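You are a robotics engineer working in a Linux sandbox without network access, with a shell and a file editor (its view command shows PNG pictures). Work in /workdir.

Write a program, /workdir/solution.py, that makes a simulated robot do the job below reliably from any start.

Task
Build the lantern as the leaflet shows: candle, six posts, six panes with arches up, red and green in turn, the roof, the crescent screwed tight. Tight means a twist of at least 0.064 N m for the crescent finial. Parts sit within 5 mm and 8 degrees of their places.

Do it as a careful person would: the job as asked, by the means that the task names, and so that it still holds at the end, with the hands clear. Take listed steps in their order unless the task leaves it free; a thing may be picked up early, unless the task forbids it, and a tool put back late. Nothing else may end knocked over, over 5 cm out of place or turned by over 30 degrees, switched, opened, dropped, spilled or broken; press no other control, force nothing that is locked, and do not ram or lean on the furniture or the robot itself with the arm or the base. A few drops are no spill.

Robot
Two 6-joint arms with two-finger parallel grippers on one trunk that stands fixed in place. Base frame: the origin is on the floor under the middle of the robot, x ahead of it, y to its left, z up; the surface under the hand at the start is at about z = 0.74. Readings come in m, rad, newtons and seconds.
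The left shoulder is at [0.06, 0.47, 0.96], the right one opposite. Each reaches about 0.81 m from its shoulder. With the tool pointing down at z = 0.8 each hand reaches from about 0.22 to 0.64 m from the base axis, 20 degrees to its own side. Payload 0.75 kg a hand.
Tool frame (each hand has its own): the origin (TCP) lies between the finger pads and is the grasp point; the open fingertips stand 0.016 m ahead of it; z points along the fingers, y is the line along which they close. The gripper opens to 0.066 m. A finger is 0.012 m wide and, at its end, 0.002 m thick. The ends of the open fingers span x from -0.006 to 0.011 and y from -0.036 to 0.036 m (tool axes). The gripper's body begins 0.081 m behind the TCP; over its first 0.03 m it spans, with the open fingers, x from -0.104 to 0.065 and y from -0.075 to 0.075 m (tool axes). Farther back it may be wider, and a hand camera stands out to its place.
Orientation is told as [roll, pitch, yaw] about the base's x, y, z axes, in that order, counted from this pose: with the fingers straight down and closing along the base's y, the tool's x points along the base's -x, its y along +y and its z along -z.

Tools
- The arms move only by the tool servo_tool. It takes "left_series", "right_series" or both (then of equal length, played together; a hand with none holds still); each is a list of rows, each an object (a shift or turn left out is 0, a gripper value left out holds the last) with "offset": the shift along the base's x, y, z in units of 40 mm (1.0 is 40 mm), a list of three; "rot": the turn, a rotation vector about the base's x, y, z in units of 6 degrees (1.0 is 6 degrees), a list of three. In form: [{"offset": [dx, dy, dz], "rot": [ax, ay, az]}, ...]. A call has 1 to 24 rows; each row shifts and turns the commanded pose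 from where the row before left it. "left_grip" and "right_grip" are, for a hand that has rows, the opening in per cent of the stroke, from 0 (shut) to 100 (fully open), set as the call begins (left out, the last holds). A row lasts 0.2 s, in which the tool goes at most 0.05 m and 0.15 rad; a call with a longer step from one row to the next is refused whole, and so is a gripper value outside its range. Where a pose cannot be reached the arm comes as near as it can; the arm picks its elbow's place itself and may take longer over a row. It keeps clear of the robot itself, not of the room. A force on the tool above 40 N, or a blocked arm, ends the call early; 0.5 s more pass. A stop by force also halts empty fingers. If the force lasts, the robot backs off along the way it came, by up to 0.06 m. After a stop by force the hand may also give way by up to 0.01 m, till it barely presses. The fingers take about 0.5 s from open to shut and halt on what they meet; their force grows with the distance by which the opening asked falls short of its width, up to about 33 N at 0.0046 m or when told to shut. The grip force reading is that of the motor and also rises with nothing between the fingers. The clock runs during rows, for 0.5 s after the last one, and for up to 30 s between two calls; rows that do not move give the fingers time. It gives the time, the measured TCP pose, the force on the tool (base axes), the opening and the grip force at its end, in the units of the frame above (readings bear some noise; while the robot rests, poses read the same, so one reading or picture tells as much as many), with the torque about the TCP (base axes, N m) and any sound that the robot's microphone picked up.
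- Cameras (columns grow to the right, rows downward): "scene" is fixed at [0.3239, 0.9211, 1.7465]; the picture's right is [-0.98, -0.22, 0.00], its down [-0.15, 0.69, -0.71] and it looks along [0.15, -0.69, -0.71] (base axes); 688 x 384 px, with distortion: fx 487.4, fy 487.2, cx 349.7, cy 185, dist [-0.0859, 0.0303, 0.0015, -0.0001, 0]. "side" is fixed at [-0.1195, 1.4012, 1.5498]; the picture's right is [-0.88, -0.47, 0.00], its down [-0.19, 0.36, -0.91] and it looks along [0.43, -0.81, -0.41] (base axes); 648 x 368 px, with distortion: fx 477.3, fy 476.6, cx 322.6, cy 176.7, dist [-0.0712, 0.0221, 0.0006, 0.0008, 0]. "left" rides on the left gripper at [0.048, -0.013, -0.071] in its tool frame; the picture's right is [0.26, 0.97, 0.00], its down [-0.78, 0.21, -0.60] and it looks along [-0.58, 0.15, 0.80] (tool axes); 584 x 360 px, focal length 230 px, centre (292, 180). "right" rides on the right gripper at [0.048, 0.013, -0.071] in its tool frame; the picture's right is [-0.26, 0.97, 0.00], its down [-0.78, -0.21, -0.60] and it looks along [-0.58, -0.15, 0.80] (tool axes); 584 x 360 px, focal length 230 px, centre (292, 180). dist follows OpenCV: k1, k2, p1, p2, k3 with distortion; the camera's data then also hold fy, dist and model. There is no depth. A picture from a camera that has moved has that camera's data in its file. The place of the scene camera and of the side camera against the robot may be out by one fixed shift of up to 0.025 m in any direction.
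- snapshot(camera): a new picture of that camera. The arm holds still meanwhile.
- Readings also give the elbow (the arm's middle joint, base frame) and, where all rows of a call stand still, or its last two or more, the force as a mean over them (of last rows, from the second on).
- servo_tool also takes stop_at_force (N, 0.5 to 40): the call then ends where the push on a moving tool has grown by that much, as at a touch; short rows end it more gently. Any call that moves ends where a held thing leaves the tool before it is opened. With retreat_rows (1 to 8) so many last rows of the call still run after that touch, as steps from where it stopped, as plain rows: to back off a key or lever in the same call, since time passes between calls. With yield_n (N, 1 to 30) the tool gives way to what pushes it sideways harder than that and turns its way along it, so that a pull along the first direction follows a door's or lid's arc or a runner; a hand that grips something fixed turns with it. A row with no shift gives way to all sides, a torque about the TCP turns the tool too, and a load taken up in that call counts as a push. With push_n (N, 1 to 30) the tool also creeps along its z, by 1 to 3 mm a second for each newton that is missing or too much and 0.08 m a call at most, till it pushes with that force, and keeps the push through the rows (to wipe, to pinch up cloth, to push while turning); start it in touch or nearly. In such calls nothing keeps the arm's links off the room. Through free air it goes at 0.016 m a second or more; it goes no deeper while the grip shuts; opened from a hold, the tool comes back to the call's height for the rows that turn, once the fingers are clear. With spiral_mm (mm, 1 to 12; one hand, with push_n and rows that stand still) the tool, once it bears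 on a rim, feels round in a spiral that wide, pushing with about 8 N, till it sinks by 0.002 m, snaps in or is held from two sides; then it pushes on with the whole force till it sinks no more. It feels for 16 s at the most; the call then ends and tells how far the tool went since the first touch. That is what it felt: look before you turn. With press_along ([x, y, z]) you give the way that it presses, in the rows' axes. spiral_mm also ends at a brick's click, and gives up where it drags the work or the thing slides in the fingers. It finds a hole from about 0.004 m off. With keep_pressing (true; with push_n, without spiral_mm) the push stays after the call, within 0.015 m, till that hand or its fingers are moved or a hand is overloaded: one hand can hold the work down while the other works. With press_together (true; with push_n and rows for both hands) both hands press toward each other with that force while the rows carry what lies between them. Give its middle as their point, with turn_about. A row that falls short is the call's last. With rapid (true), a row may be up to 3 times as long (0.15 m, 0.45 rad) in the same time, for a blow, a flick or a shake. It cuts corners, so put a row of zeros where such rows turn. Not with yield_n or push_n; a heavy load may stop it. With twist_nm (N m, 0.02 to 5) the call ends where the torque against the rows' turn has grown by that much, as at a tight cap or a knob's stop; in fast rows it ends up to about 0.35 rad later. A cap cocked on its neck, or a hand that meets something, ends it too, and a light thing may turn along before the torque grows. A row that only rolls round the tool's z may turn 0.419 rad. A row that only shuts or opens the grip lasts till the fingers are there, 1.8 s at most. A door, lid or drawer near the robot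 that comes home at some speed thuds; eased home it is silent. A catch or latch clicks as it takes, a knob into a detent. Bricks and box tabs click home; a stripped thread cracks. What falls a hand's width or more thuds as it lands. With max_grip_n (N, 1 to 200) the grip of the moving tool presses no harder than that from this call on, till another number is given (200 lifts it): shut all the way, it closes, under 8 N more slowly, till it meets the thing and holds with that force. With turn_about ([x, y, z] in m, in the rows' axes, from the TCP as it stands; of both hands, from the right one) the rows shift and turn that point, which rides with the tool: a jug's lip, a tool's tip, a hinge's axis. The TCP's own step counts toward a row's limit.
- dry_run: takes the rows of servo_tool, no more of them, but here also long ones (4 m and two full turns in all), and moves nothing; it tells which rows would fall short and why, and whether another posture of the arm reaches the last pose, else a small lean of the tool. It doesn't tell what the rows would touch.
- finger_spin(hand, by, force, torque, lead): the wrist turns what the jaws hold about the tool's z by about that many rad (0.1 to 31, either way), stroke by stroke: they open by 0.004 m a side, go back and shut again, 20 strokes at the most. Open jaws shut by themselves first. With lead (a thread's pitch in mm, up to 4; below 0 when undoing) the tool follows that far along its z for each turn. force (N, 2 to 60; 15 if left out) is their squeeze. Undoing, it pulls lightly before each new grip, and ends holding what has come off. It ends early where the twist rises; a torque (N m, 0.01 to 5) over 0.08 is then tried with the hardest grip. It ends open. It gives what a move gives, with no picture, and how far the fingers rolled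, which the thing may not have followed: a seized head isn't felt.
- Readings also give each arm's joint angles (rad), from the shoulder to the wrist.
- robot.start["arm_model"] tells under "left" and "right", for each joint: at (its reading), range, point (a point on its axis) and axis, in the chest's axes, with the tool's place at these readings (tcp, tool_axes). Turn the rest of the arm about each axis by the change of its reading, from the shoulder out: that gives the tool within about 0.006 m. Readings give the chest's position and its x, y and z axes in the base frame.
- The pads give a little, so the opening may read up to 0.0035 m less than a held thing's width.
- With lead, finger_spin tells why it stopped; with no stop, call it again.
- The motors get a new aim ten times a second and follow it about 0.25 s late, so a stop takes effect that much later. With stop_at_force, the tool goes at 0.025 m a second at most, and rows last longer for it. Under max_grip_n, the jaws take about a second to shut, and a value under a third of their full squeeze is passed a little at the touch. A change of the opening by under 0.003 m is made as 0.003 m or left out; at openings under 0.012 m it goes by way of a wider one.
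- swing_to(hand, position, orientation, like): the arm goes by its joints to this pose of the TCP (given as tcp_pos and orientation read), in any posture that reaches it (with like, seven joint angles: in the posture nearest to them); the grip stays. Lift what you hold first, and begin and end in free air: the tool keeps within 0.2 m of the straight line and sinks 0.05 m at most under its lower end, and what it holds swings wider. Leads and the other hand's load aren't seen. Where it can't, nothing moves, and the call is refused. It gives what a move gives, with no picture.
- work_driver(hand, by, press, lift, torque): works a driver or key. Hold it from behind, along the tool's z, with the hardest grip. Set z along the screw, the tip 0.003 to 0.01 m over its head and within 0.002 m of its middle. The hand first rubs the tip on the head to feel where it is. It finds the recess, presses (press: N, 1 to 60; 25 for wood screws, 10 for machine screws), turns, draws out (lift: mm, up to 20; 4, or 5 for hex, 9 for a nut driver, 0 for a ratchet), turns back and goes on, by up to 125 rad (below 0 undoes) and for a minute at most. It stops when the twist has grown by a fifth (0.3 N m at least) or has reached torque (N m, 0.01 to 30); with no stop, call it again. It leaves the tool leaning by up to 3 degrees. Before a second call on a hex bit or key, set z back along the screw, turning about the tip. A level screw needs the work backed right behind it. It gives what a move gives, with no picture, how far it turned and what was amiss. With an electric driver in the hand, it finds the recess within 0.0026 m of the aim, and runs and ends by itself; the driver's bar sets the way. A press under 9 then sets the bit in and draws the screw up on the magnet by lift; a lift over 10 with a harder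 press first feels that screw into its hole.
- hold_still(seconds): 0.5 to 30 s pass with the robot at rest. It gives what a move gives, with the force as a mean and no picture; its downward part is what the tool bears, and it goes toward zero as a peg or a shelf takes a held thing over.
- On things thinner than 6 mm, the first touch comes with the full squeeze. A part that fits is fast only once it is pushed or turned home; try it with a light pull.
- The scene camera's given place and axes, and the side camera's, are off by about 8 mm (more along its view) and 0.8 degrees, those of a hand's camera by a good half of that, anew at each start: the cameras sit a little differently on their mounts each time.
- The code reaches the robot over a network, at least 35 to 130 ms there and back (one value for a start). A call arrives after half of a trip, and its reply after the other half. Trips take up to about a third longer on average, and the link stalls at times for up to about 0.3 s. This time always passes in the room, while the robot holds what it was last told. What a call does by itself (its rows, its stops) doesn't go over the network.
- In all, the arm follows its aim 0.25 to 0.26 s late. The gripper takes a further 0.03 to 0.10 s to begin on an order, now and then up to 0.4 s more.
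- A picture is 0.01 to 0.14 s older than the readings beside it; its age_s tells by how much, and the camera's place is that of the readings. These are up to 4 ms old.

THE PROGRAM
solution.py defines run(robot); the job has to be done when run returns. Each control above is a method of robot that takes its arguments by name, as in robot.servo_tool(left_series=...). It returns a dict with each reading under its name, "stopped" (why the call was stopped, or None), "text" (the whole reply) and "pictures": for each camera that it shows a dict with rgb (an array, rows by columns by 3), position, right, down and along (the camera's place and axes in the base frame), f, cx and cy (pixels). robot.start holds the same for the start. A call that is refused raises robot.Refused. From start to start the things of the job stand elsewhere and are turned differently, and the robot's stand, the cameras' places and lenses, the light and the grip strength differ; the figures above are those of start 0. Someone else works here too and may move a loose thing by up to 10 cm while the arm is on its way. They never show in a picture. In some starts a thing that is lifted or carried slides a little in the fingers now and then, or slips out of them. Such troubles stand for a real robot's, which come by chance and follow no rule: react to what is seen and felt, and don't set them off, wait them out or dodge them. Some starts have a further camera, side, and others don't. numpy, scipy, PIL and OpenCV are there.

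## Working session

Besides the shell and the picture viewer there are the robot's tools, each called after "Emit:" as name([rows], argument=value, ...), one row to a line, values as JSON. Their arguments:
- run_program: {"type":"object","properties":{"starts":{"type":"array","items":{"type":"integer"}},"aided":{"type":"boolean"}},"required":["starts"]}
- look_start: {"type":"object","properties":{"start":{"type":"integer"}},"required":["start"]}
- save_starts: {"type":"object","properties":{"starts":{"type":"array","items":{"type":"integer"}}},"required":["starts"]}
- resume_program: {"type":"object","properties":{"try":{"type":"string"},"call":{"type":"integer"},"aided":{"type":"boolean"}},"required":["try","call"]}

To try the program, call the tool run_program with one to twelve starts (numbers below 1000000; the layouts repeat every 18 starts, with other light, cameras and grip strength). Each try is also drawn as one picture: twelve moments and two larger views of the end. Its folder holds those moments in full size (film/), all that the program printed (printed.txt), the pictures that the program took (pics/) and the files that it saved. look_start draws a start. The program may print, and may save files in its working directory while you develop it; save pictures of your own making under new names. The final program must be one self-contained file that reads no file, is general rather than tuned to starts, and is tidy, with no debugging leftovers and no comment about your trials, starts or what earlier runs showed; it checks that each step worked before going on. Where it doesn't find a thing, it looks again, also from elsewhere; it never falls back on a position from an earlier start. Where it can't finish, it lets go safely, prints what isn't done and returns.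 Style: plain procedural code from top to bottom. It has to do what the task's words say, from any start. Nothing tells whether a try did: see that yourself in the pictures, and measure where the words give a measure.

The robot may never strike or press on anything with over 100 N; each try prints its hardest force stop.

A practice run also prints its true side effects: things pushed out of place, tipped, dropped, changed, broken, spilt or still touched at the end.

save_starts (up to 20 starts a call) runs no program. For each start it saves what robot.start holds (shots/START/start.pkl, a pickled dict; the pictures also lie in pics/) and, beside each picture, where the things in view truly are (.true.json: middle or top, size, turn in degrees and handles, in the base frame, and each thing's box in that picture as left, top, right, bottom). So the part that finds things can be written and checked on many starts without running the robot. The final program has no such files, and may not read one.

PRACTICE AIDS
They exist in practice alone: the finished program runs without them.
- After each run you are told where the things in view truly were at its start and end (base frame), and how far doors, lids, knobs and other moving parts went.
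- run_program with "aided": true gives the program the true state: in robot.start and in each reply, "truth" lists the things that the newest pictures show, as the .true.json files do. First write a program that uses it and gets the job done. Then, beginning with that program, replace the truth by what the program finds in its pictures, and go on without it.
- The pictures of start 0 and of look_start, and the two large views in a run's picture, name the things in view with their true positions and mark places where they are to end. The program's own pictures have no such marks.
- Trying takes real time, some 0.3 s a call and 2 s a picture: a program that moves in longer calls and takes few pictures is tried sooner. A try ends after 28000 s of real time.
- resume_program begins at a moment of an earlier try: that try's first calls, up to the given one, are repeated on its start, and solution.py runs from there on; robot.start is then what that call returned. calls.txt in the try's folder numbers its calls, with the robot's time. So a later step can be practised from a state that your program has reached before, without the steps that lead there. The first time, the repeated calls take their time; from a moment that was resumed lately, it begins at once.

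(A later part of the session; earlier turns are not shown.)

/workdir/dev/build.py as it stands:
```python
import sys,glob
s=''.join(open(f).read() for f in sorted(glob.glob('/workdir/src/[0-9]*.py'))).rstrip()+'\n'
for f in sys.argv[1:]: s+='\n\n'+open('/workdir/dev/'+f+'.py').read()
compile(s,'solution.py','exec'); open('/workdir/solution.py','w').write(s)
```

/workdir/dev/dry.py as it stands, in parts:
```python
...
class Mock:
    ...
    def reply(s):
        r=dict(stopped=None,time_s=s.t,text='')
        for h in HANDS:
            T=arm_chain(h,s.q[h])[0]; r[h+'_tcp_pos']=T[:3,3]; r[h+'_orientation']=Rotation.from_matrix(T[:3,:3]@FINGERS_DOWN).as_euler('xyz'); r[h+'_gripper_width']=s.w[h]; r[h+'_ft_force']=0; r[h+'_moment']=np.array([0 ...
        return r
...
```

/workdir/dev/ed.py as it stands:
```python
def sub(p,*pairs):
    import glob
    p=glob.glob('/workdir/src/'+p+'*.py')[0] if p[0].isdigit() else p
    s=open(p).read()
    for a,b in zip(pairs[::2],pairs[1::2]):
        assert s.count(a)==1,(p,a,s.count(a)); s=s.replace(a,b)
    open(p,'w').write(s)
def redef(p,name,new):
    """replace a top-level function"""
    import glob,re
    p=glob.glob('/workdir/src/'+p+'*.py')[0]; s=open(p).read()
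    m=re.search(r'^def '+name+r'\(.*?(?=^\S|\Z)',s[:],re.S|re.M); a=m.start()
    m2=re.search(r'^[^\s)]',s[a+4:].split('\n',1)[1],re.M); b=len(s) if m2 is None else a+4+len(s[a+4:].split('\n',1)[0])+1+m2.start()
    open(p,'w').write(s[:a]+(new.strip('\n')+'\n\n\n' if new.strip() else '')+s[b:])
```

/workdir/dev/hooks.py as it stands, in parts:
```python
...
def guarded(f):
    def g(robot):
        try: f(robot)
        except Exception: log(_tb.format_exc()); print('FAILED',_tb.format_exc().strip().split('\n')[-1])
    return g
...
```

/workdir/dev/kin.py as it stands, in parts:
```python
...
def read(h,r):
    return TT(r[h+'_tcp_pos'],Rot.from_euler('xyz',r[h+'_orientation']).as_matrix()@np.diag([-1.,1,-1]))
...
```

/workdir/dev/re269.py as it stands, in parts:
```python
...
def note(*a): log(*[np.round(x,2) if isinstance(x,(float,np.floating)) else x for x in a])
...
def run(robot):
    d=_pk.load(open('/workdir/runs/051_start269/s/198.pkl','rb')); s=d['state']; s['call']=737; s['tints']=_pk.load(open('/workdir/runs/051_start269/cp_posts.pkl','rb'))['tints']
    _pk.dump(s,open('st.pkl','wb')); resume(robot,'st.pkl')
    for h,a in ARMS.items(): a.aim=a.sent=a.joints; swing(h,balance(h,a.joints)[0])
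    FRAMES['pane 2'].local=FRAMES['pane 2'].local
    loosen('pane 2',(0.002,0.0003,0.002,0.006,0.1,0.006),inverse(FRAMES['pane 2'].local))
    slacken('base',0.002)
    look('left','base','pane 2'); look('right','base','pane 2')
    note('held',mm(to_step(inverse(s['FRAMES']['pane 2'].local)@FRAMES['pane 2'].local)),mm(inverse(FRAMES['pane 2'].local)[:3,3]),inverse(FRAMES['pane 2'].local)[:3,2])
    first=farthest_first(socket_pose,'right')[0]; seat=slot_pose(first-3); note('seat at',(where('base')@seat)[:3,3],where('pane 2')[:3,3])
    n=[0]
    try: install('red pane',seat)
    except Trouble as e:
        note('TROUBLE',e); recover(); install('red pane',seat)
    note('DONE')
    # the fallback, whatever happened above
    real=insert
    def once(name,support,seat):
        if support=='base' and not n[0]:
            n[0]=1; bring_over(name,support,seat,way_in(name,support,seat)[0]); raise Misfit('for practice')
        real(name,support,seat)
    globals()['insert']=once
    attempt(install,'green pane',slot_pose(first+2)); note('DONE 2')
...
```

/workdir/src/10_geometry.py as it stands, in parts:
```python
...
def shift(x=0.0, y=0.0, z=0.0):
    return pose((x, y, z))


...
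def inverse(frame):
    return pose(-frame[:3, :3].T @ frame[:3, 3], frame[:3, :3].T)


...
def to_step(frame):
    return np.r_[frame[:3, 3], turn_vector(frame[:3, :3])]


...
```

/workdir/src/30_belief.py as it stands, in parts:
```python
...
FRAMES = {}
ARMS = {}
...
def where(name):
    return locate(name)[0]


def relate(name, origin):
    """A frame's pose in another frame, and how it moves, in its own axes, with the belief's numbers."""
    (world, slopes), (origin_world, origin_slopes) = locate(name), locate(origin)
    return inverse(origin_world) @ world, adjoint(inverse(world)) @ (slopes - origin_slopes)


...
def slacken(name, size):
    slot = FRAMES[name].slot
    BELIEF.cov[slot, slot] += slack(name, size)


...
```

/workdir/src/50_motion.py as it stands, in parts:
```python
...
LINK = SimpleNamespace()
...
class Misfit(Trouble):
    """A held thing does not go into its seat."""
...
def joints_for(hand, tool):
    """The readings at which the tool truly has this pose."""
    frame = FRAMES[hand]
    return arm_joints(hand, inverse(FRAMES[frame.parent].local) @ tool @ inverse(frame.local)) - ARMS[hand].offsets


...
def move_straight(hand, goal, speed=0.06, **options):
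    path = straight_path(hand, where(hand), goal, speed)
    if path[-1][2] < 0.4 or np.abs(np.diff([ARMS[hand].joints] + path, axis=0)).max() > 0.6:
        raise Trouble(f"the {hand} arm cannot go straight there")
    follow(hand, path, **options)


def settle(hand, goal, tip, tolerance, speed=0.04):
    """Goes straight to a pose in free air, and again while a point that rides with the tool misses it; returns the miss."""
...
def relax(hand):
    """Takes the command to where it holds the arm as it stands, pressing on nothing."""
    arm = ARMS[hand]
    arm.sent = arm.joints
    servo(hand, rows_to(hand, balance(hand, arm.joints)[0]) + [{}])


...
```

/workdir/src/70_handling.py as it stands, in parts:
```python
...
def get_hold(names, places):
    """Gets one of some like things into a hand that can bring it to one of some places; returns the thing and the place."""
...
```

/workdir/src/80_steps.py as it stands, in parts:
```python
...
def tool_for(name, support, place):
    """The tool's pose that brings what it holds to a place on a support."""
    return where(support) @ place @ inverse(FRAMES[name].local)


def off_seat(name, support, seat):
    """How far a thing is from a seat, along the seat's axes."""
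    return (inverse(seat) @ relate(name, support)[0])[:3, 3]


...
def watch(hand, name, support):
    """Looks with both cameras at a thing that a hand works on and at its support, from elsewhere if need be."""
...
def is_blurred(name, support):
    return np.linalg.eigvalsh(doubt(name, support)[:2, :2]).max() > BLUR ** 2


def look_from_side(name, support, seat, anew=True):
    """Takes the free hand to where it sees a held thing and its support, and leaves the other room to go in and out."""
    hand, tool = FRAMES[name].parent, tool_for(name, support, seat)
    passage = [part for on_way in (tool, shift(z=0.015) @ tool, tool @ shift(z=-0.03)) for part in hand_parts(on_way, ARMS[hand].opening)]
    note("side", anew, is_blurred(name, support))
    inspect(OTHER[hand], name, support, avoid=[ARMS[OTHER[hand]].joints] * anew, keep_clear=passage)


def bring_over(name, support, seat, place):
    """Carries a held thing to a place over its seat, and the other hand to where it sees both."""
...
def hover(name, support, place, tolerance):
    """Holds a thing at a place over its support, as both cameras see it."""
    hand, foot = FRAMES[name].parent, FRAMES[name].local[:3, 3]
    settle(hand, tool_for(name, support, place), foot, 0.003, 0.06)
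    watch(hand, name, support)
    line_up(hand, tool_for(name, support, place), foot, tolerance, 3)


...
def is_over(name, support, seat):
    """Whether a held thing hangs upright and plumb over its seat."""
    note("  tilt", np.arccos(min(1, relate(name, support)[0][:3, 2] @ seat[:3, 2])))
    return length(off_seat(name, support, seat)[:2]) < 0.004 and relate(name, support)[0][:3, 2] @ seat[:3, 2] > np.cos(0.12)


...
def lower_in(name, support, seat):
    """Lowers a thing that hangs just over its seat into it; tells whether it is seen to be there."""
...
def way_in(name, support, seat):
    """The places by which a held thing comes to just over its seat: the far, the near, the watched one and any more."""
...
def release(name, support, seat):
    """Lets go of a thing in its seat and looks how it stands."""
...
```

```bash
cd /workdir && sed -n '/insert pane 5/,/hover pane 5/p' runs/051_start269/log.txt | cut -c1-160; n=$(sed -n '/insert pane 5/,/watched/p' runs/051_start269/log.txt | grep "shot.*left" | tail -1 | sed 's/.*shot \([0-9]*\).*/\1/'); echo $n; sed -i "s#s/198.pkl#s/$n.pkl#; s/pane 2/pane 5/g" dev/re269.py; python3 dev/build.py hooks re269
```

```text
[ 764.4 c595] insert pane 5 right [ 1.12  0.93  0.86 -0.68  1.26 -1.74]
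[ 780.0 c599]   shot 182 right base 0.81/94/s1.5
[ 780.0 c599]   shot 182 right pane 5 none
[ 780.0 c599] side False True
[ 783.3 c601]   shot 183 left base 0.79/155/s0.5
[ 783.3 c601]   shot 183 left pane 5 0.89/121/s1.1
[ 785.6 c604]   shot 184 right base 0.78/114/s1.4
[ 785.6 c604]   shot 184 right pane 5 none
[ 785.6 c605]   shot 185 left base 0.80/154/s0.3
[ 785.6 c605]   shot 185 left pane 5 0.89/158/s1.1
[ 788.8 c608] watched [ -0.28 -10.83  26.57] [ 5.69 -0.03 -5.45] [ 1.12  0.84  0.94 -0.68  1.25 -1.75]
[ 797.4 c618]   shot 186 right base 0.76/110/s1.4
[ 797.4 c618]   shot 186 right pane 5 none
[ 797.4 c619]   shot 187 left base 0.79/133/s0.8
[ 797.4 c619]   shot 187 left pane 5 0.87/154/s0.9
[ 797.4 c619] hover pane 5 [-0.89 -0.61 15.36]
185
```

Emit:
resume_program(try="050_start269", call=737, aided=true)

```text
start 269: the program ran to its end; ended at 1272 s after 215 calls; force stops 0; side effects: none; picture: runs/053_start269/film.png
truly, at the start (base frame, m): lantern base middle [0.589, 0.039, 0.768], turned -93.0 degrees; battery candle middle [0.365, 0.075, 0.785], turned -57.0 degrees; brass post middle [0.407, 0.321, 0.817], turned -92.0 degrees; red pane middle [0.424, -0.167, 0.816], turned -92.0 degrees; brass post middle [0.405, 0.261, 0.817], turned -92.0 degrees; green pane middle [0.499, -0.169, 0.816], turned -92.0 degrees; brass post middle [0.403, 0.201, 0.817], turned -92.0 degrees; red pane middle [0.574, -0.172, 0.816], turned -92.0 degrees; brass post middle [0.467, 0.319, 0.817], turned -92.0 degrees; green pane middle [0.421, -0.252, 0.816], turned -92.0 degrees; brass post middle [0.465, 0.259, 0.817], turned -92.0 degrees; red pane middle [0.496, -0.254, 0.816], turned -92.0 degrees; brass post middle [0.463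, 0.199, 0.817], turned -92.0 degrees; green pane middle [0.571, -0.257, 0.816], turned -92.0 degrees; lantern roof middle [0.629, 0.341, 0.796], turned 2.0 degrees; crescent finial middle [0.479, -0.098, 0.761], turned 153.0 degrees
truly, at the end (base frame, m): lantern base middle [0.419, 0.077, 0.768], turned -66.0 degrees; battery candle middle [0.418, 0.077, 0.798], turned -136.0 degrees; brass post middle [0.351, 0.084, 0.821], turned -122.0 degrees; red pane middle [0.371, 0.112, 0.82], turned 53.0 degrees; brass post middle [0.378, 0.022, 0.821], turned -144.0 degrees; green pane middle [0.466, 0.042, 0.82], turned -126.0 degrees; brass post middle [0.486, 0.069, 0.821], turned -127.0 degrees; red pane middle [0.411, 0.017, 0.82], turned 174.0 degrees; brass post middle [0.391, 0.139, 0.821], turned -96.0 degrees; green pane middle [0.426, 0.135, 0.82], turned -6.0 degrees; brass post middle [0.459, 0.131, 0.821], turned -95.0 degrees; red pane middle [0.472, 0.101, 0.82], turned -66.0 degrees; brass post middle [0.445, 0.014, 0.821], turned -67.0 degrees; green pane middle [0.363, 0.052, 0.82], turned -66.0 degrees; lantern roof middle [0.629, 0.341, 0.796], turned 2.0 degrees; crescent finial middle [0.479, -0.098, 0.761], turned 153.0 degrees
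```

```bash
cd /workdir && cp tmp/solution_050.py solution.py; d=$(ls -d runs/053*); echo $d; cut -c1-200 $d/log.txt | head -100
```

```text
runs/053_start269
[1046.7 c740]   shot 1 left base 0.71/356/s1.3
[1046.7 c740]   shot 1 left pane 5 0.89/141/s1.4
[1046.7 c740]    TRUTH [('lantern b', [0.418, 0.077, 0.768], -66.0, 0), ('red pane', [0.408, 0.006, 0.85], 173.0, 1)]
[1046.7 c741]   shot 2 right base 0.76/136/s0.5
[1046.7 c741]   shot 2 right pane 5 none
[1046.7 c741]    TRUTH [('lantern b', [0.418, 0.077, 0.768], -66.0, 0), ('red pane', [0.408, 0.006, 0.85], 173.0, 1)]
[1046.7 c741] held [  8.79  -0.88  -0.66  -7.83 -84.27  -4.59] [  4.63   0.06 101.22] [ 0.49 -0.   -0.87]
[1046.7 c741] seat at [0.42 0.02 0.77] [0.41 0.01 0.79]
[1046.7 c741] endings pane 5 {'left': [0.14, 0.22, 0.26], 'right': [1.55, 1.65, 2.31]}
[1046.7 c741] insert pane 5 right [ 1.1   0.94  0.82 -0.59  1.29 -1.81]
[1048.5 c743]   shot 3 right base 0.79/126/s0.5
[1048.5 c743]   shot 3 right pane 5 none
[1048.5 c743]    TRUTH [('lantern b', [0.418, 0.077, 0.768], -66.0, 0), ('red pane', [0.406, -0.011, 0.867], 172.0, 1)]
[1048.5 c743] side False True
[1048.5 c744]   shot 4 left base 0.72/326/s1.2
[1048.5 c744]   shot 4 left pane 5 0.87/134/s1.0
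[1048.5 c744]    TRUTH [('lantern b', [0.418, 0.077, 0.768], -66.0, 0), ('red pane', [0.406, -0.011, 0.867], 172.0, 1)]
[1051.6 c746]   settle [-0.94 -0.54  1.02] [ 0.43  1.01 -6.37  3.1   8.79 -6.98] [  0.71   7.49 -19.03  -0.76   1.81   2.49] [-8.8, -18.4, -0.4]
[1051.6 c747]   shot 5 right base 0.77/135/s1.2
[1051.6 c747]   shot 5 right pane 5 none
[1051.6 c747]    TRUTH [('lantern b', [0.418, 0.077, 0.768], -66.0, 0), ('red pane', [0.409, 0.006, 0.848], 172.0, 1)]
[1051.6 c748]   shot 6 left base 0.72/322/s1.2
[1051.6 c748]   shot 6 left pane 5 0.89/143/s1.1
[1051.6 c748]    TRUTH [('lantern b', [0.418, 0.077, 0.768], -66.0, 0), ('red pane', [0.409, 0.006, 0.848], 172.0, 1)]
[1053.8 c750] watched [  0.49 -11.79  26.69] [-1.17 -2.15 -9.42] [ 1.1   0.85  0.88 -0.58  1.29 -1.82]
[1054.8 c751]   settle [ 0.48  0.74 -0.11] [-0.23  3.88 -6.91  1.44  3.44  3.27] [  0.27   4.39 -13.51  -0.76  -0.56   2.49] [1.8, 3.2, 4.0]
[1055.8 c752]   settle [0.6  0.72 0.53] [-0.67 -0.29 -1.07 -0.5  -1.76  1.53] [  0.81   4.62 -12.65  -0.76   0.84   1.26] [2.1, 4.2, 4.7]
[1056.7 c753]   settle [-0.47 -0.54 -1.18] [-0.02  2.66 -1.76  2.72  2.67 -1.37] [  0.83   2.48 -11.24  -0.76  -1.29   2.36] [-8.8, -20.2, -0.4]
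[1057.7 c754]   settle [-0.48  0.89  0.71] [  0.23  -7.04  10.98   0.02 -10.02   2.01] [  0.83   8.11 -20.02  -0.76   6.72   2.36] [8.7, 18.3, -1.6]
[1058.6 c755]   settle [-0.76  0.09 -2.42] [ 1.24  3.42  1.47 -2.31 -1.23  5.58] [  0.83   5.38 -21.2   -0.76   7.7    2.36] [-9.4, -20.2, -0.9]
[1059.6 c756]   settle [-0.31 -0.39 -0.61] [-0.34 -5.13 11.72 -0.17 -6.66  7.68] [  1.1    9.48 -30.    -0.63  13.03  -3.78] [-9.5, -19.8, -1.0]
[1059.6 c757]   shot 7 right base 0.73/142/s1.0
[1059.6 c757]   shot 7 right pane 5 none
[1059.6 c757]    TRUTH [('lantern b', [0.418, 0.077, 0.768], -66.0, 0), ('red pane', [0.411, 0.018, 0.837], 172.0, 1)]
[1059.6 c758]   shot 8 left base 0.72/309/s1.1
[1059.6 c758]   shot 8 left pane 5 0.87/154/s0.9
[1059.6 c758]    TRUTH [('lantern b', [0.418, 0.077, 0.768], -66.0, 0), ('red pane', [0.411, 0.019, 0.837], 172.0, 1)]
[1059.6 c758] hover pane 5 [-0.45 -0.33 16.26]
[1059.6 c758]   tilt 0.0
[1062.7 c761]   feel 1 [-0.39 -0.73 16.36] [ 1.45  4.   16.41]
[1065.8 c764]   feel 2 [ 0.95  1.59 22.03] [ 2.    7.45 21.53]
[1068.7 c767]   feel 3 [ 0.99  1.38 21.14] [ 1.54  4.74 22.16]
[1071.8 c770]   feel 3 [-0.32  2.46 24.82] [ 1.21  4.83 20.49]
[1073.8 c772]   feel 4 [-0.79  1.25 19.2 ] [-0.09  4.57 20.13]
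[1076.7 c775]   feel 4 [-0.75 -0.53 20.73] [ 0.31  2.86 18.21]
[1079.5 c778]   feel 4 [ 0.31 -0.79 21.45] [ 1.95  2.86 16.16]
[1082.4 c781]   feel 4 [ 0.05 -0.93 16.05] [ 0.51  3.97 14.5 ]
[1085.3 c784]   feel 5 [-0.26 -1.15 14.87] [ 0.96  3.6  15.67]
[1088.1 c787]   feel 5 [ 1.08  2.15 16.61] [ 2.32  2.14 14.3 ]
[1091.0 c790]   feel 6 [ 2.24  2.06 14.41] [ 2.33  2.39 14.35]
[1094.0 c793]   feel 6 [ 0.18 -0.85 14.37] [-2.23  6.03 13.03]
[1097.0 c796]   feel 6 [-1.82  2.87 19.79] [-0.92  6.08  8.91]
[1098.2 c797]   down [-0.36  5.75  1.22] [3.1, 6.2, 3.3]
[1098.2 c798]   shot 9 right base 0.72/150/s0.6
[1098.2 c798]   shot 9 right pane 5 none
[1098.2 c798]    TRUTH [('lantern b', [0.418, 0.077, 0.768], -66.0, 0)]
[1098.2 c799]   shot 10 left base 0.74/267/s0.4
[1098.2 c799]   shot 10 left pane 5 0.84/152/s0.7
[1098.2 c799]    TRUTH [('lantern b', [0.418, 0.077, 0.768], -66.0, 0)]
[1098.2 c799]   seen [-1.11  5.79  0.99] 0.43
[1098.2 c799] side True False
[1103.3 c801]   shot 11 left base 0.67/187/s0.6
[1103.3 c801]   shot 11 left pane 5 0.83/46/s0.7
[1103.3 c801]    TRUTH [('lantern b', [0.418, 0.077, 0.768], -66.0, 0)]
[1103.3 c801]   seen [-1.    5.08 -0.83] 0.43
[1103.3 c801] not in [-1.    5.08 -0.83] [ -3.5   -1.83   2.16   3.02  11.77 -10.18] [  2.91   9.48 -30.    -0.63   0.44  -3.78] [0.8, 2.8, 3.1]
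[1108.5 c805]   settle [ 1.32  1.72 -0.8 ] [-0.3   5.48 -6.83 -1.41 -2.77  1.06] [ 1.94 -0.13 -7.19 -0.36  2.09 -4.02] [-1.9, -4.6, 1.1]
[1108.5 c806]   shot 12 right base 0.78/130/s0.6
[1108.5 c806]   shot 12 right pane 5 none
[1108.5 c806]    TRUTH [('lantern b', [0.418, 0.077, 0.768], -66.0, 0), ('red pane', [0.412, 0.008, 0.847], 173.0, 1)]
[1108.5 c807]   shot 13 left base 0.69/195/s1.2
[1108.5 c807]   shot 13 left pane 5 0.92/54/s0.2
[1108.5 c807]    TRUTH [('lantern b', [0.418, 0.077, 0.768], -66.0, 0), ('red pane', [0.412, 0.008, 0.847], 173.0, 1)]
[1111.6 c810] watched [ -0.68 -11.8   23.48] [-3.24  4.04  0.81] [ 1.09  0.85  0.9  -0.58  1.27 -1.82]
[1112.6 c811]   settle [-0.75 -0.66 -1.14] [-0.69  2.97 -3.18  3.7   4.65 -0.54] [ 0.98 -2.5  -4.65 -3.32 -1.31 -3.59] [-1.9, -4.3, 2.7]
[1113.5 c812]   settle [-0.8  0.5 -1. ] [ 0.31  2.45 -2.21  3.26 -0.2  -4.59] [ 0.73 -4.46 -2.89 -5.93 -1.15 -3.59] [3.0, 6.2, -4.6]
[1114.5 c813]   settle [0.29 1.02 1.78] [ 2.22 -1.39 -1.57 -4.91  0.41  0.7 ] [ 0.73 -3.34 -1.63 -2.   -1.15 -4.15] [7.7, 13.2, -2.2]
[1115.5 c814]   settle [-0.83  1.35  1.38] [ 1.86 -2.76  0.72  0.7  -1.34  0.47] [-0.76 -1.14 -2.2  -2.57 -0.08 -4.52] [-5.4, -7.9, 1.2]
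[1116.4 c815]   settle [-0.3   0.92  0.5 ] [ 0.22  0.68 -4.16  1.77  0.76 -2.44] [-0.93 -1.68 -2.2  -2.57 -0.69 -4.52] [0.6, 0.0, 2.4]
[1117.4 c816]   settle [-0.16 -0.9  -0.98] [-1.89  1.33 -0.52  3.27  1.36 -4.16] [ 0.58 -2.75 -1.78 -2.57 -1.78 -1.2 ] [-6.5, -15.0, 0.4]
[1118.3 c817]   settle [1.12 2.1  3.03] [  0.13   1.07 -10.93   0.46   3.43  -3.54] [ 0.47 -3.61 -1.78 -2.93 -4.52  1.63] [1.2, 0.6, -4.2]
[1119.3 c818]   settle [0.41 2.59 2.56] [ 1.18 -3.56 -0.68 -1.11 -5.15  1.07] [ 0.47 -0.75 -1.24 -2.93 -0.4   0.78] [9.6, 19.2, -2.5]
[1120.2 c819]   settle [-1.14 -1.46 -1.89] [0.31 1.97 1.59 1.18 3.61 0.5 ] [ 0.23 -2.33 -2.52 -3.88 -3.29  0.38] [-9.7, -20.9, -1.2]
[1121.2 c820]   settle [-0.54  0.66  0.89] [ 0.6   0.66 -4.51  0.71  2.51 -6.81] [ 0.23 -2.85  1.09 -3.88 -5.3   0.38] [0.5, 0.9, -5.8]
[1122.1 c821]   settle [-0.3   1.25  1.18] [-0.19 -5.82  5.7   1.15 -7.43 -3.63] [ 0.38 -2.85 -3.47 -3.88  0.65  3.28] [11.5, 22.6, -1.0]
[1122.1 c822]   shot 14 right base 0.75/151/s0.7
[1122.1 c822]   shot 14 right pane 5 none
[1122.1 c822]    TRUTH [('lantern b', [0.418, 0.077, 0.768], -66.0, 0), ('red pane', [0.412, 0.019, 0.839], 173.0, 1)]
[1122.1 c823]   shot 15 left base 0.68/217/s1.1
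[1122.1 c823]   shot 15 left pane 5 0.91/55/s0.8
[1122.1 c823]    TRUTH [('lantern b', [0.418, 0.077, 0.768], -66.0, 0), ('red pane', [0.412, 0.019, 0.839], 173.0, 1)]
[1122.1 c823] hover pane 5 [-0.26  1.13 18.56]
[1122.1 c823]   tilt 0.0
[1124.3 c825]   feel 1 [ 0.13  0.06 18.74] [ 0.51 -0.16 18.38]
[1127.2 c828]   feel 1 [-0.35 -0.99 17.37] [-0.45 -0.04 15.01]
[1128.1 c829]   feel 2 [-0.45 -0.04 15.01] [-0.17  0.44 14.93]
[1131.0 c832]   feel 3 [ 0.99  0.3  14.88] [ 1.23  0.52 14.83]
[1134.1 c835]   feel 3 [-0.27 -0.92 12.79] [-0.22  0.01 11.19]
[1137.0 c838]   feel 3 [ 0.68  1.72 10.05] [-0.22  1.14  9.15]
[1138.2 c839]   down [ 0.14 -0.45  0.14] [-2.4, -2.6, 4.8]
```

```bash
cd /workdir && d=$(ls -d runs/053*); cut -c1-170 $d/log.txt | tail -n +101 | grep -v "TRUTH \[\|shot\|settle\|feel"; python3 - <<'E'
exec(open('dev/ed.py').read())
redef('80','insert','''
def slip_in(name, support, places, aside):
    """Takes a pane in between its posts, shifted along its width; tells whether nothing held it back."""
    hand, foot = FRAMES[name].parent, FRAMES[name].local[:3, 3]
    if any(settle(hand, tool_for(name, support, place @ shift(aside)), foot, 0.0012) > 0.004 for place in places):
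        return False
    watch(hand, name, support)
    return True


def insert(name, support, seat):
    """Puts a held thing into a seat and lets go of it."""
    hand = FRAMES[name].parent
    far, near, watched, *more = way_in(name, support, seat)
    note("insert", name, hand, joints_for(hand, tool_for(name, support, seat)))
    bring_over(name, support, seat, far)
    for aside in (0, 0, 0.0025, -0.0025):
        move_straight(hand, tool_for(name, support, near))
        hover(name, support, watched, 0.001)
        note("watched", mm(off_seat(name, support, seat)), mm(to_step(inverse(seat) @ relate(name, support)[0])[3:]), ARMS[hand].joints)
        sag = ARMS[hand].sag
        if not more or slip_in(name, support, more, aside):
            if is_blurred(name, support):
                look_from_side(name, support, seat)
            note("hover", name, mm(off_seat(name, support, seat)))
            if is_over(name, support, seat) and lower_in(name, support, seat):
                return release(name, support, seat)
        note("not in", mm(off_seat(name, support, seat)), mm(ARMS[hand].sent - ARMS[hand].joints), mm(ARMS[hand].sag), LINK.reply[hand + "_ft_force"])
        ARMS[hand].sag = sag  # the lag of a blocked arm says nothing of its weight
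        relax(hand)
        move_straight(hand, shift(z=max(0.005, watched[2, 3] - relate(name, support)[0][2, 3])) @ where(hand), 0.04)
        slacken(name, 0.001)
    raise Misfit(f"the {FRAMES[name].kind} does not go into its seat")
''')
E
grep -n "^def shift" -A3 src/10_geometry.py; grep -n "def slot_pose" -A4 src/*.py; grep -n "\.sag" src/*.py | cut -c1-140
```

```text
[1138.2 c841]   seen [-0.97 -0.42 -0.28] 0.52
[1138.2 c841] side True True
[1141.8 c843]   seen [-0.65 -0.24 -0.28] 0.43
[1145.4 c848] TRUTH pane 5 [0.419, 0.077] red r59 z820 t0; red r60 z820 t0; red r58 z820 t0
[1145.4 c848] seat pane 5 [ -0.95  -0.35  -0.38   0.4   -1.65 -12.07]
[1145.4 c848] TRUTH pane 5 [0.419, 0.077] red r59 z820 t0; red r60 z820 t0; red r58 z820 t0
[1145.4 c848] seat pane 5 [ -0.95  -0.35  -0.38   0.4   -1.65 -12.07]
[1145.4 c848] DONE
[1145.4 c848] endings pane 2 {'left': [0.01, 0.02, 0.1], 'right': [0.79, 1.11, 1.22]}
[1154.9 c851] pick pane 2 right lean 0.78 [  8.46   0.   103.78] [ 0.19  0.78  1.22  0.79  1.18 -1.77]
[1163.4 c855] at grip pane 2 [ 0.61 -0.43 -0.12  3.5   2.14  3.25]
[1164.3 c856] gripped 1.8 3.0
[1170.5 c860] side False True
[1170.5 c862] endings pane 2 {'left': [], 'right': [0.29, 0.3, 0.3]}
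[1170.5 c862] insert pane 2 right [ 0.2   0.78  1.21  0.75  1.18 -1.75]
[1176.3 c864] side False True
[1184.2 c872] watched [ 0.18  0.9  16.99] [ 5.33 -1.38  0.25] [ 0.2   0.75  1.19  0.73  1.21 -1.69]
[1184.2 c872] side True True
[1186.8 c874] hover pane 2 [ 0.73  0.32 16.91]
[1186.8 c874]   tilt 0.01
[1195.8 c883]   down [1.12 0.94 1.19] [3.6, 0.6, 3.9]
[1195.8 c885]   seen [1.01 1.02 0.98] 0.53
[1195.8 c885] side True True
[1198.5 c887]   seen [1.81 0.36 0.78] 0.47
[1202.1 c892] TROUBLE install for practice
[1211.6 c898] endings pane 2 {'left': [0.01, 0.02, 0.1], 'right': [0.76, 1.09, 1.16]}
[1215.5 c900] pick pane 2 right lean 0.78 [  8.46   0.   103.78] [ 0.19  0.75  1.28  0.81  1.14 -1.83]
[1224.6 c906] at grip pane 2 [1.63 0.57 1.7  0.03 5.1  2.5 ]
[1225.5 c907] gripped 1.8 3.0
[1227.1 c909] insert pane 2 right [ 0.86  0.86  1.06  0.76  1.08 -1.54]
[1235.9 c912] side False True
[1243.1 c918] watched [-0.55 11.23 26.61] [-3.47  1.77 -4.56] [ 0.87  0.78  1.13  0.75  1.07 -1.51]
[1254.8 c932] hover pane 2 [ 1.45 -0.88 19.53]
[1254.8 c932]   tilt 0.01
[1267.8 c945]   down [-0.72 -0.92 -0.37] [4.6, 2.3, 9.0]
[1267.8 c947]   seen [-0.87 -0.72 -0.38] 0.36
[1267.8 c947]   seen [-0.87 -0.72 -0.38] 0.36
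[1271.5 c952] TRUTH pane 2 [0.419, 0.077] gre r59 z820 t0; gre r58 z820 t0; gre r61 z820 t2
[1271.5 c952] seat pane 2 [ 0.02 -1.17  0.19 19.41  2.59 12.46]
[1271.5 c952] TRUTH pane 2 [0.419, 0.077] gre r59 z820 t0; gre r58 z820 t0; gre r61 z820 t2
[1271.5 c952] seat pane 2 [ 0.02 -1.17  0.19 19.41  2.59 12.46]
[1271.5 c952] DONE 2
38:def shift(x=0.0, y=0.0, z=0.0):
39-    return pose((x, y, z))
40-
41-
src/20_shapes.py:103:def slot_pose(index):
src/20_shapes.py-104-    """Where a pane stands in the base: its x runs along the slot, its y across."""
src/20_shapes.py-105-    return spin(Z, (index + 0.5) * np.pi / 3) @ shift(SLOT_CIRCLE, 0, BASE_FLOOR) @ spin(Z, np.pi / 2)
src/20_shapes.py-106-
src/20_shapes.py-107-
src/50_motion.py:43:        arm.sag, arm.aim = np.zeros(6), arm.joints
src/50_motion.py:61:    return joints + ARMS[hand].sag + SHOULDER_SAG * reach, PLAY + SHOULDER_PLAY * reach
src/50_motion.py:113:        arm.sag = np.clip(arm.sag + learning * np.abs(way) * (reached - arm.joints), -MOST_SAG, MOST_SAG)
src/50_motion.py:144:        note("  settle", mm(apply(where(hand), tip) - apply(goal, tip)), mm(ARMS[hand].joints - ARMS[hand].sent), mm(AR
src/80_steps.py:154:        sag = ARMS[hand].sag
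src/80_steps.py:161:        note("not in", mm(off_seat(name, support, seat)), mm(ARMS[hand].sent - ARMS[hand].joints), mm(ARMS[hand].sag), L
src/80_steps.py:162:        ARMS[hand].sag = sag  # the lag of a blocked arm says nothing of its weight
src/80_steps.py:317:    arm, sag = ARMS[hand], ARMS[hand].sag
src/80_steps.py:322:            arm.sag = arm.sag + 0.7 * (arm.sent - arm.joints)
src/80_steps.py:323:            note("drawn", mm((goal - where(hand))[:3, 3]), mm(ARMS[hand].sag - sag), LINK.reply[hand + "_ft_force"])
src/80_steps.py:325:        arm.sag = sag
```

```bash
cd /workdir && python3 - <<'E'
s=open('dev/re269.py').read()
a=s.index("    n=[0]"); 
s=s[:a]+'''    seat=seat@shift(-0.003*np.sign((where('base')@seat)[0,0]))
    name,goal=get_hold(['pane 5'],[where('base')@seat])
    insert(name,'base',inverse(where('base'))@goal); note('DONE')
run=guarded(run)
'''
open('dev/re269b.py','w').write(s)
E
python3 dev/build.py hooks re269b
```

```text
(no output)
```

Emit:
resume_program(try="050_start269", call=737, aided=true)

```text
start 269: the program ran to its end; ended at 1160 s after 128 calls; force stops 0; side effects: lantern pane2 is still touched; picture: runs/054_start269/film.png
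truly, at the start (base frame, m): lantern base middle [0.589, 0.039, 0.768], turned -93.0 degrees; battery candle middle [0.365, 0.075, 0.785], turned -57.0 degrees; brass post middle [0.407, 0.321, 0.817], turned -92.0 degrees; red pane middle [0.424, -0.167, 0.816], turned -92.0 degrees; brass post middle [0.405, 0.261, 0.817], turned -92.0 degrees; green pane middle [0.499, -0.169, 0.816], turned -92.0 degrees; brass post middle [0.403, 0.201, 0.817], turned -92.0 degrees; red pane middle [0.574, -0.172, 0.816], turned -92.0 degrees; brass post middle [0.467, 0.319, 0.817], turned -92.0 degrees; green pane middle [0.421, -0.252, 0.816], turned -92.0 degrees; brass post middle [0.465, 0.259, 0.817], turned -92.0 degrees; red pane middle [0.496, -0.254, 0.816], turned -92.0 degrees; brass post middle [0.463, 0.199, 0.817], turned -92.0 degrees; green pane middle [0.571, -0.257, 0.816], turned -92.0 degrees; lantern roof middle [0.629, 0.341, 0.796], turned 2.0 degrees; crescent finial middle [0.479, -0.098, 0.761], turned 153.0 degrees
truly, at the end (base frame, m): lantern base middle [0.418, 0.077, 0.768], turned -67.0 degrees; battery candle middle [0.417, 0.077, 0.798], turned -136.0 degrees; brass post middle [0.35, 0.084, 0.821], turned -122.0 degrees; red pane middle [0.371, 0.112, 0.82], turned 53.0 degrees; brass post middle [0.377, 0.022, 0.822], turned -142.0 degrees; green pane middle [0.465, 0.042, 0.82], turned -127.0 degrees; brass post middle [0.486, 0.069, 0.821], turned -127.0 degrees; red pane middle [0.409, 0.017, 0.851], turned 173.0 degrees; brass post middle [0.391, 0.139, 0.821], turned -96.0 degrees; green pane middle [0.426, 0.135, 0.82], turned -6.0 degrees; brass post middle [0.458, 0.131, 0.821], turned -96.0 degrees; red pane middle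 [0.472, 0.1, 0.82], turned -67.0 degrees; brass post middle [0.445, 0.014, 0.821], turned -67.0 degrees; green pane middle [0.573, -0.257, 0.816], turned -92.0 degrees; lantern roof middle [0.629, 0.341, 0.796], turned 2.0 degrees; crescent finial middle [0.479, -0.098, 0.761], turned 153.0 degrees
FAILED <run_path>.Misfit: the red pane does not go into its seat
```

```bash
cd /workdir && cp tmp/solution_050.py solution.py; d=$(ls -d runs/054*); echo $d; grep -v "shot" $d/log.txt | uniq -f3 | sed "s/('lantern b', //" | cut -c1-170 | head -120
```

```text
runs/054_start269
[1046.7 c740]    TRUTH [[0.418, 0.077, 0.768], -66.0, 0), ('red pane', [0.408, 0.006, 0.85], 173.0, 1)]
[1046.7 c741] held [  8.85  -0.87  -0.69  -7.77 -84.51  -4.62] [  4.6    0.06 101.25] [ 0.49 -0.   -0.87]
[1046.7 c741] seat at [0.42 0.02 0.77] [0.41 0.01 0.79]
[1046.7 c741] endings pane 5 {'left': [0.14, 0.25, 0.32], 'right': [1.48, 1.58, 2.38]}
[1046.7 c741] insert pane 5 right [ 1.11  0.93  0.83 -0.59  1.28 -1.8 ]
[1048.5 c743]    TRUTH [[0.418, 0.077, 0.768], -66.0, 0), ('red pane', [0.403, -0.01, 0.866], 172.0, 1)]
[1048.5 c743] side False True
[1048.5 c744]    TRUTH [[0.418, 0.077, 0.768], -66.0, 0), ('red pane', [0.403, -0.011, 0.866], 172.0, 1)]
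[1051.6 c746]   settle [-0.76  0.14  0.59] [ 1.04 -1.21  0.04 -0.4   1.5  -2.07] [  0.1    9.88 -25.33   1.87   7.83  -2.86] [-9.1, -17.7, -0.9]
[1051.6 c747]    TRUTH [[0.418, 0.077, 0.768], -66.0, 0), ('red pane', [0.406, 0.007, 0.848], 172.0, 1)]
[1052.8 c749] watched [  0.26 -11.53  27.7 ] [-0.59  0.07 -2.04] [ 1.1   0.85  0.89 -0.58  1.29 -1.82]
[1053.8 c750]   settle [-0.34 -0.68 -2.41] [-0.49  6.65 -5.46  1.78  4.91  1.03] [  0.43   4.57 -20.97   0.45   1.49  -3.68] [-5.1, -12.8, 0.3]
[1054.9 c751]   settle [0.21 2.46 2.12] [ 1.29 -3.38 -0.16 -0.82 -5.16  0.93] [  0.43   7.27 -20.84   0.45   5.62  -3.68] [4.8, 9.5, -3.3]
[1055.9 c752]   settle [-0.78  0.41  0.45] [ 0.75 -1.76  1.67  0.61  0.02  2.44] [ -0.17   8.68 -20.84   0.45   5.61  -5.63] [2.0, 4.9, 3.4]
[1056.9 c753]   settle [-0.03  0.39  1.57] [ 0.16 -5.31  5.23 -0.19 -4.59 -3.82] [ -0.17  12.93 -25.02   0.6    9.28  -5.63] [-6.4, -11.6, 2.1]
[1057.8 c754]   settle [0.38 0.55 1.55] [-0.09 -0.66 -3.54  0.14  1.26 -5.87] [ -0.17  13.46 -22.18   0.6    8.27  -0.93] [-8.7, -18.5, 2.0]
[1058.8 c755]   settle [0.38 0.84 1.57] [-0.46  1.32 -6.6   1.61  3.53 -1.82] [ -0.17  13.46 -16.9    0.6    5.45   0.53] [-2.3, -3.2, 7.6]
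[1059.7 c756]   settle [ 1.53 -1.27  1.63] [-2.29 -2.87  0.63 -1.46  1.99 -0.43] [  1.66  15.76 -17.41   0.6    3.86   0.87] [-9.9, -19.6, 4.1]
[1060.7 c757]   settle [ 1.96 -1.06  1.51] [-1.68 -1.9  -0.55 -2.34  0.07 -5.15] [  3.    17.27 -17.41   0.6    3.8    0.87] [-9.1, -18.2, 5.5]
[1061.6 c758]   settle [2.2  0.12 1.44] [-1.55  0.99 -5.3  -3.18  0.27 -5.34] [  4.24  16.48 -17.41   3.14   3.8    5.15] [-3.4, -9.2, 6.9]
[1062.6 c759]   settle [ 2.29 -1.02  1.65] [-3.7  -4.01  2.83 -1.2  -1.8   1.06] [  7.2   19.69 -19.67   4.1    5.24   4.3 ] [-8.7, -20.5, 4.9]
[1063.5 c760]   settle [ 2.74 -0.17  1.72] [-2.38  2.13 -8.39 -1.9   2.61 -6.74] [  8.    17.98 -12.96   4.1    3.15   4.3 ] [-7.7, -20.4, 5.2]
[1064.5 c761]   settle [1.09 1.16 1.26] [-0.06 -2.67  2.11 -2.63 -4.75  6.75] [  8.    20.12 -14.65   6.2    6.95  -1.1 ] [12.3, 19.9, 3.1]
[1064.5 c762]    TRUTH [[0.419, 0.077, 0.768], -66.0, 0), ('red pane', [0.408, 0.02, 0.84], 172.0, 1)]
[1064.5 c763] hover pane 5 [-0.16  1.02 18.62]
[1064.5 c763]   tilt 0.0
[1067.7 c766]   feel 1 [-0.57 -0.42 18.76] [-0.71  2.6  18.43]
[1070.6 c769]   feel 2 [-1.91  0.51 18.9 ] [-1.55  3.9  18.79]
[1073.8 c772]   feel 3 [-2.05  2.52 18.48] [ 1.51  1.82 17.94]
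[1076.7 c775]   feel 4 [ 1.73  1.13 17.52] [ 1.93  2.5  17.52]
[1079.5 c778]   feel 5 [ 1.9   0.46 17.52] [ 1.5   0.05 17.06]
[1081.5 c780]   feel 6 [ 1.46  0.8  17.11] [ 2.31  2.45 17.19]
[1084.5 c783]   feel 7 [ 1.36 -0.19 17.49] [ 1.06  0.52 17.36]
[1084.5 c784]    TRUTH [[0.418, 0.077, 0.768], -67.0, 0), ('red pane', [0.408, 0.021, 0.839], 172.0, 3)]
[1084.5 c785]   seen [-2.56  1.08 17.97] 0.46
[1084.5 c785] side True False
[1089.4 c787]    TRUTH [[0.418, 0.077, 0.768], -67.0, 0), ('red pane', [0.408, 0.02, 0.839], 172.0, 4)]
[1089.4 c787]   seen [-3.11  0.98 18.38] 0.43
[1089.4 c787] not in [-3.11  0.98 18.38] [  2.1    6.59   6.67   3.94 -10.02  -7.59] [  8.    20.12 -14.65   6.2   12.64  -1.1 ] [9.8, 15.1, 1.9]
[1093.8 c791]   settle [-1.79 -1.65 -3.66] [1.5  4.47 2.08 0.42 2.6  0.18] [ -1.16   4.29 -17.96  -1.01   1.12  -3.01] [-4.7, -10.4, 1.4]
[1094.7 c792]   settle [0.97 1.8  2.4 ] [ 1.33 -0.94 -4.54 -3.73 -0.66  0.19] [ -2.22   5.05 -14.33  -1.01   1.65  -3.01] [-0.1, 2.0, -5.3]
[1095.7 c793]   settle [1.56 2.29 2.86] [-2.26 -0.68 -6.46  3.48 -1.74 -1.28] [-0.41  5.05 -9.16 -3.8   1.65 -3.01] [8.4, 18.1, -1.8]
[1095.7 c794]    TRUTH [[0.418, 0.077, 0.768], -67.0, 0), ('red pane', [0.409, 0.008, 0.851], 172.0, 2)]
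[1096.9 c796] watched [  0.49 -11.35  29.81] [ 5.5   6.46 -2.8 ] [ 1.11  0.82  0.95 -0.63  1.25 -1.77]
[1098.1 c797]   settle [-0.05 -3.26 -1.18] [-1.53 -0.74  4.93 -0.99  4.18 -2.76] [  0.93   5.64 -13.1   -3.01   1.37  -0.81] [0.2, 0.1, 3.4]
[1099.0 c798]   settle [ 0.76  0.76 -1.74] [-1.07  2.73  2.42  0.52 -8.14  0.09] [  1.78   5.64 -15.04  -3.01   7.88  -0.88] [-2.0, -3.9, 1.0]
[1100.0 c799]   settle [1.22 0.54 4.34] [  0.13   2.11 -17.77   0.05  15.82  -2.15] [ 1.67  3.95 -0.82 -3.01 -4.77 -0.88] [-3.0, -4.4, -5.5]
[1100.0 c799] not in [ 1.19 -9.85 25.34] [ -0.13  -2.11  17.77  -0.05 -15.82   2.15] [ 1.67  3.95 -0.82 -3.01 -4.77 -0.88] [-3.0, -4.4, -5.5]
[1103.8 c803]   settle [-0.56 -1.59 -1.95] [-0.16  0.56  5.08 -0.6  -0.21  0.79] [-0.3   1.82 -6.94 -4.69 -1.39  0.53] [-8.6, -17.1, 0.2]
[1103.8 c804]    TRUTH [[0.418, 0.077, 0.768], -67.0, 0), ('red pane', [0.407, 0.006, 0.845], 173.0, 1)]
[1107.0 c808] watched [  0.13 -12.81  24.39] [-4.62 -2.67 -1.02] [ 1.11  0.83  0.96 -0.65  1.25 -1.76]
[1107.9 c809]   settle [-0.92  0.51 -0.96] [ 3.36  1.26  1.88 -4.18 -1.12  2.94] [-2.99  0.81 -8.44 -1.35 -6.26 -1.82] [-9.4, -17.0, 0.2]
[1108.9 c810]   settle [1.46 0.78 2.65] [-3.39 -4.49 -0.82  3.82 -3.09 -2.97] [-0.28  4.41 -7.78 -4.41 -3.78  0.55] [3.1, 7.9, -4.4]
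[1109.8 c811]   settle [1.83 1.42 2.09] [-2.08 -2.85  0.03 -0.38 -4.32  6.34] [ 1.39  6.68 -7.78 -4.1  -0.33 -4.52] [-0.6, -2.7, 2.7]
[1110.8 c812]   settle [ 0.07 -2.   -3.33] [ 0.83  6.74 -0.85 -5.45  3.26 -5.42] [ 0.73  1.29 -7.1  -4.1  -0.33 -0.18] [-7.9, -19.1, -0.6]
[1111.8 c813]   settle [0.26 1.76 0.55] [ 0.57  1.73 -4.03  0.6  -0.96  1.22] [ 0.27 -0.09 -7.1  -4.58  0.44 -1.15] [0.8, 1.6, -5.7]
[1112.7 c814]   settle [0.5  2.25 2.99] [ 0.57 -5.18  0.69 -0.78 -4.22 -0.36] [-0.19  4.05 -7.65 -4.58  0.44 -1.15] [4.5, 8.3, -3.9]
[1113.7 c815]   settle [-1.85 -1.62 -2.47] [ 2.04  1.43  4.95 -0.83  2.66  2.39] [ -1.82   2.91 -11.61  -3.91  -1.69  -3.06] [-8.4, -20.5, -0.5]
[1114.6 c816]   settle [ 0.52  0.85 -0.65] [ 0.02  1.44 -0.01 -0.11 -5.37 -5.04] [ -1.83   1.76 -11.61  -3.91   2.61   0.97] [-1.0, -1.9, -5.4]
[1115.6 c817]   settle [ 0.   -0.98 -0.37] [-0.54  1.35 -1.7   0.29  3.99 -0.75] [ -1.4    0.68 -10.24  -4.14  -0.58   1.57] [-7.6, -20.4, -0.9]
[1115.6 c818]    TRUTH [[0.418, 0.077, 0.768], -67.0, 0), ('red pane', [0.411, 0.018, 0.837], 172.0, 1)]
[1115.6 c819] hover pane 5 [ 1.8  -1.05 16.81]
[1115.6 c819]   tilt 0.01
[1118.8 c822]   feel 1 [ 1.71  0.21 17.41] [ 1.78  1.12 16.42]
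[1121.6 c825]   feel 2 [ 1.39 -0.64 17.01] [ 1.83  0.52 15.63]
[1124.5 c828]   feel 3 [ 1.9   0.34 15.63] [ 2.02  0.36 15.58]
[1127.4 c831]   feel 4 [ 1.64 -0.41 15.96] [ 1.8   0.71 15.74]
[1130.2 c834]   feel 4 [ 1.3  -2.85 15.25] [ 0.78  0.56 14.61]
[1133.3 c837]   feel 5 [-0.17 -0.96 17.79] [-0.56  2.66 15.84]
[1136.3 c840]   feel 6 [-0.61  2.55 16.11] [ 0.06  3.45 16.14]
[1139.1 c843]   feel 7 [-0.57  1.8  16.12] [ 0.29  3.17 16.11]
[1139.1 c844]    TRUTH [[0.418, 0.077, 0.768], -67.0, 0), ('red pane', [0.409, 0.022, 0.836], 173.0, 2)]
[1139.1 c845]   seen [ 1.26  3.64 15.81] 0.43
[1139.1 c845] side True False
[1143.1 c847]    TRUTH [[0.418, 0.077, 0.768], -67.0, 0), ('red pane', [0.409, 0.022, 0.836], 173.0, 2)]
[1143.1 c847]   seen [ 1.43  3.66 15.58] 0.41
[1143.1 c847] not in [ 1.43  3.66 15.58] [-2.87  4.89  5.39 12.84 -0.21 -2.16] [  6.19   0.68 -10.24  -4.14   0.97   1.57] [1.5, -2.3, 6.1]
[1147.6 c851]   settle [-0.24  0.12 -2.25] [ -0.27  -2.65  12.59  -0.75 -12.32   5.92] [ -1.2    2.02 -13.17  -3.02   1.49  -4.92] [-8.2, -15.9, 0.1]
[1147.6 c852]    TRUTH [[0.418, 0.077, 0.768], -67.0, 0), ('red pane', [0.407, 0.007, 0.845], 173.0, 1)]
[1147.6 c853] watched [  0.2  -12.22  24.57] [ 3.96 -1.39  0.11] [ 1.11  0.83  0.96 -0.63  1.24 -1.77]
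[1148.9 c854]   settle [-0.61 -0.04  0.47] [-0.65  0.97 -4.82  4.43  5.55 -1.06] [-0.68  1.25 -9.31 -3.02 -2.95 -4.08] [-8.0, -18.8, -1.0]
[1149.8 c855]   settle [0.86 1.71 2.22] [-0.64 -4.45  1.61  0.3  -6.19 -0.02] [ -0.17   4.81 -10.6   -3.26   2.    -4.06] [1.3, 4.7, 5.1]
[1150.8 c856]   settle [0.81 0.96 2.22] [ 0.49 -3.17 -0.19 -2.95 -1.76  0.13] [ -0.56   7.34 -10.45  -3.26   3.41  -4.06] [-5.3, -12.5, 1.8]
[1151.8 c857]   settle [0.8 0.8 2.2] [ 0.25 -1.38 -3.29 -2.77  1.57 -0.61] [ -0.56   8.44 -10.45  -1.04   2.15  -4.06] [-4.1, -9.8, 3.2]
[1152.7 c858]   settle [ 0.78 -0.29  2.64] [-0.38 -3.73 -1.   -1.31  1.7  -8.44] [-0.26 11.43 -9.64  0.    0.79  2.69] [-7.5, -18.6, 4.4]
[1153.7 c859]   settle [ 1.08 -0.15  2.64] [-0.19 -4.21  0.2  -0.85 -0.03 -6.22] [-0.26 14.79 -9.81  0.    0.81  7.66] [-7.8, -16.1, 6.7]
[1154.6 c860]   settle [ 1.45 -0.2   2.49] [-0.3  -2.71 -1.77 -4.24  1.89 -1.26] [-0.01 16.96 -9.81  3.4   0.81  8.67] [-1.9, -4.1, 9.8]
[1155.6 c861]   settle [ 4.17 -2.75  1.59] [-4.68  0.89 -4.73 -6.79  4.3  -8.87] [ 3.73 16.25 -6.02  8.83 -2.62 15.  ] [-7.6, -20.7, 7.1]
[1156.5 c862]   settle [ 4.45 -2.56  1.57] [-4.57 -1.1  -2.22 -8.58  2.26 -2.38] [ 7.39 16.25 -4.24 15.   -4.43 15.  ] [-1.3, -9.9, 9.4]
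[1157.5 c863]   settle [ 4.26 -2.42  1.49] [-4.98  1.58 -5.7  -6.24  4.56 -3.8 ] [ 8.   16.25  0.32 15.   -8.08 15.  ] [-1.9, -10.7, 10.8]
[1157.5 c863] not in [ 1.99 -1.98 18.46] [ 4.98 -1.58  5.7   6.24 -4.56  3.8 ] [ 8.   16.25  0.32 15.   -8.08 15.  ] [-1.9, -10.7, 10.8]
[1159.6 c865] Traceback (most recent call last):
  File "solution.py", line 2690, in g
    try: f(robot)
  File "solution.py", line 2735, in run
    insert(name,'base',inverse(where('base'))@goal); note('DONE')
  File "solution.py", line 2159, in insert
    raise Misfit(f"the {FRAMES[name].kind} does not go into its seat")
<run_path>.Misfit: the red pane does not go into its seat
```

```bash
cd /workdir && python3 - <<'E'
exec(open('dev/ed.py').read())
redef('80','slip_in','''
def slip_in(name, support, places):
    """Takes a pane in between its posts; tells whether nothing held it back."""
    hand, foot = FRAMES[name].parent, FRAMES[name].local[:3, 3]
    if any(settle(hand, tool_for(name, support, place), foot, 0.0012) > 0.004 for place in places):
        return False
    watch(hand, name, support)
    return True
''')
redef('80','insert','''
def insert(name, support, seat):
    """Puts a held thing into a seat and lets go of it; a pane that sticks is also tried a little to either side."""
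    hand = FRAMES[name].parent
    far, near, watched, *more = way_in(name, support, seat)
    note("insert", name, hand, joints_for(hand, tool_for(name, support, seat)))
    bring_over(name, support, seat, far)
    for side in (0, 0, 1, -1):
        move_straight(hand, tool_for(name, support, near))
        hover(name, support, watched, 0.001)
        note("watched", mm(off_seat(name, support, seat)), mm(to_step(inverse(seat) @ relate(name, support)[0])[3:]), ARMS[hand].joints)
        aside, sag = shift(0.0025 * side if more else 0), ARMS[hand].sag
        if not more or slip_in(name, support, [place @ aside for place in more]):
            if is_blurred(name, support):
                look_from_side(name, support, seat)
            note("hover", name, mm(off_seat(name, support, seat)))
            if is_over(name, support, seat @ aside) and lower_in(name, support, seat @ aside):
                return release(name, support, seat)
        note("not in", mm(off_seat(name, support, seat)), mm(ARMS[hand].sent - ARMS[hand].joints), mm(ARMS[hand].sag), LINK.reply[hand + "_ft_force"])
        ARMS[hand].sag = sag  # the lag of a blocked arm says nothing of its weight
        relax(hand)
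        move_straight(hand, shift(z=max(0.005, watched[2, 3] - relate(name, support)[0][2, 3])) @ where(hand), 0.04)
        slacken(name, 0.001)
    raise Misfit(f"the {FRAMES[name].kind} does not go into its seat")
''')
E
python3 dev/build.py hooks re269b
```

```text
(no output)
```

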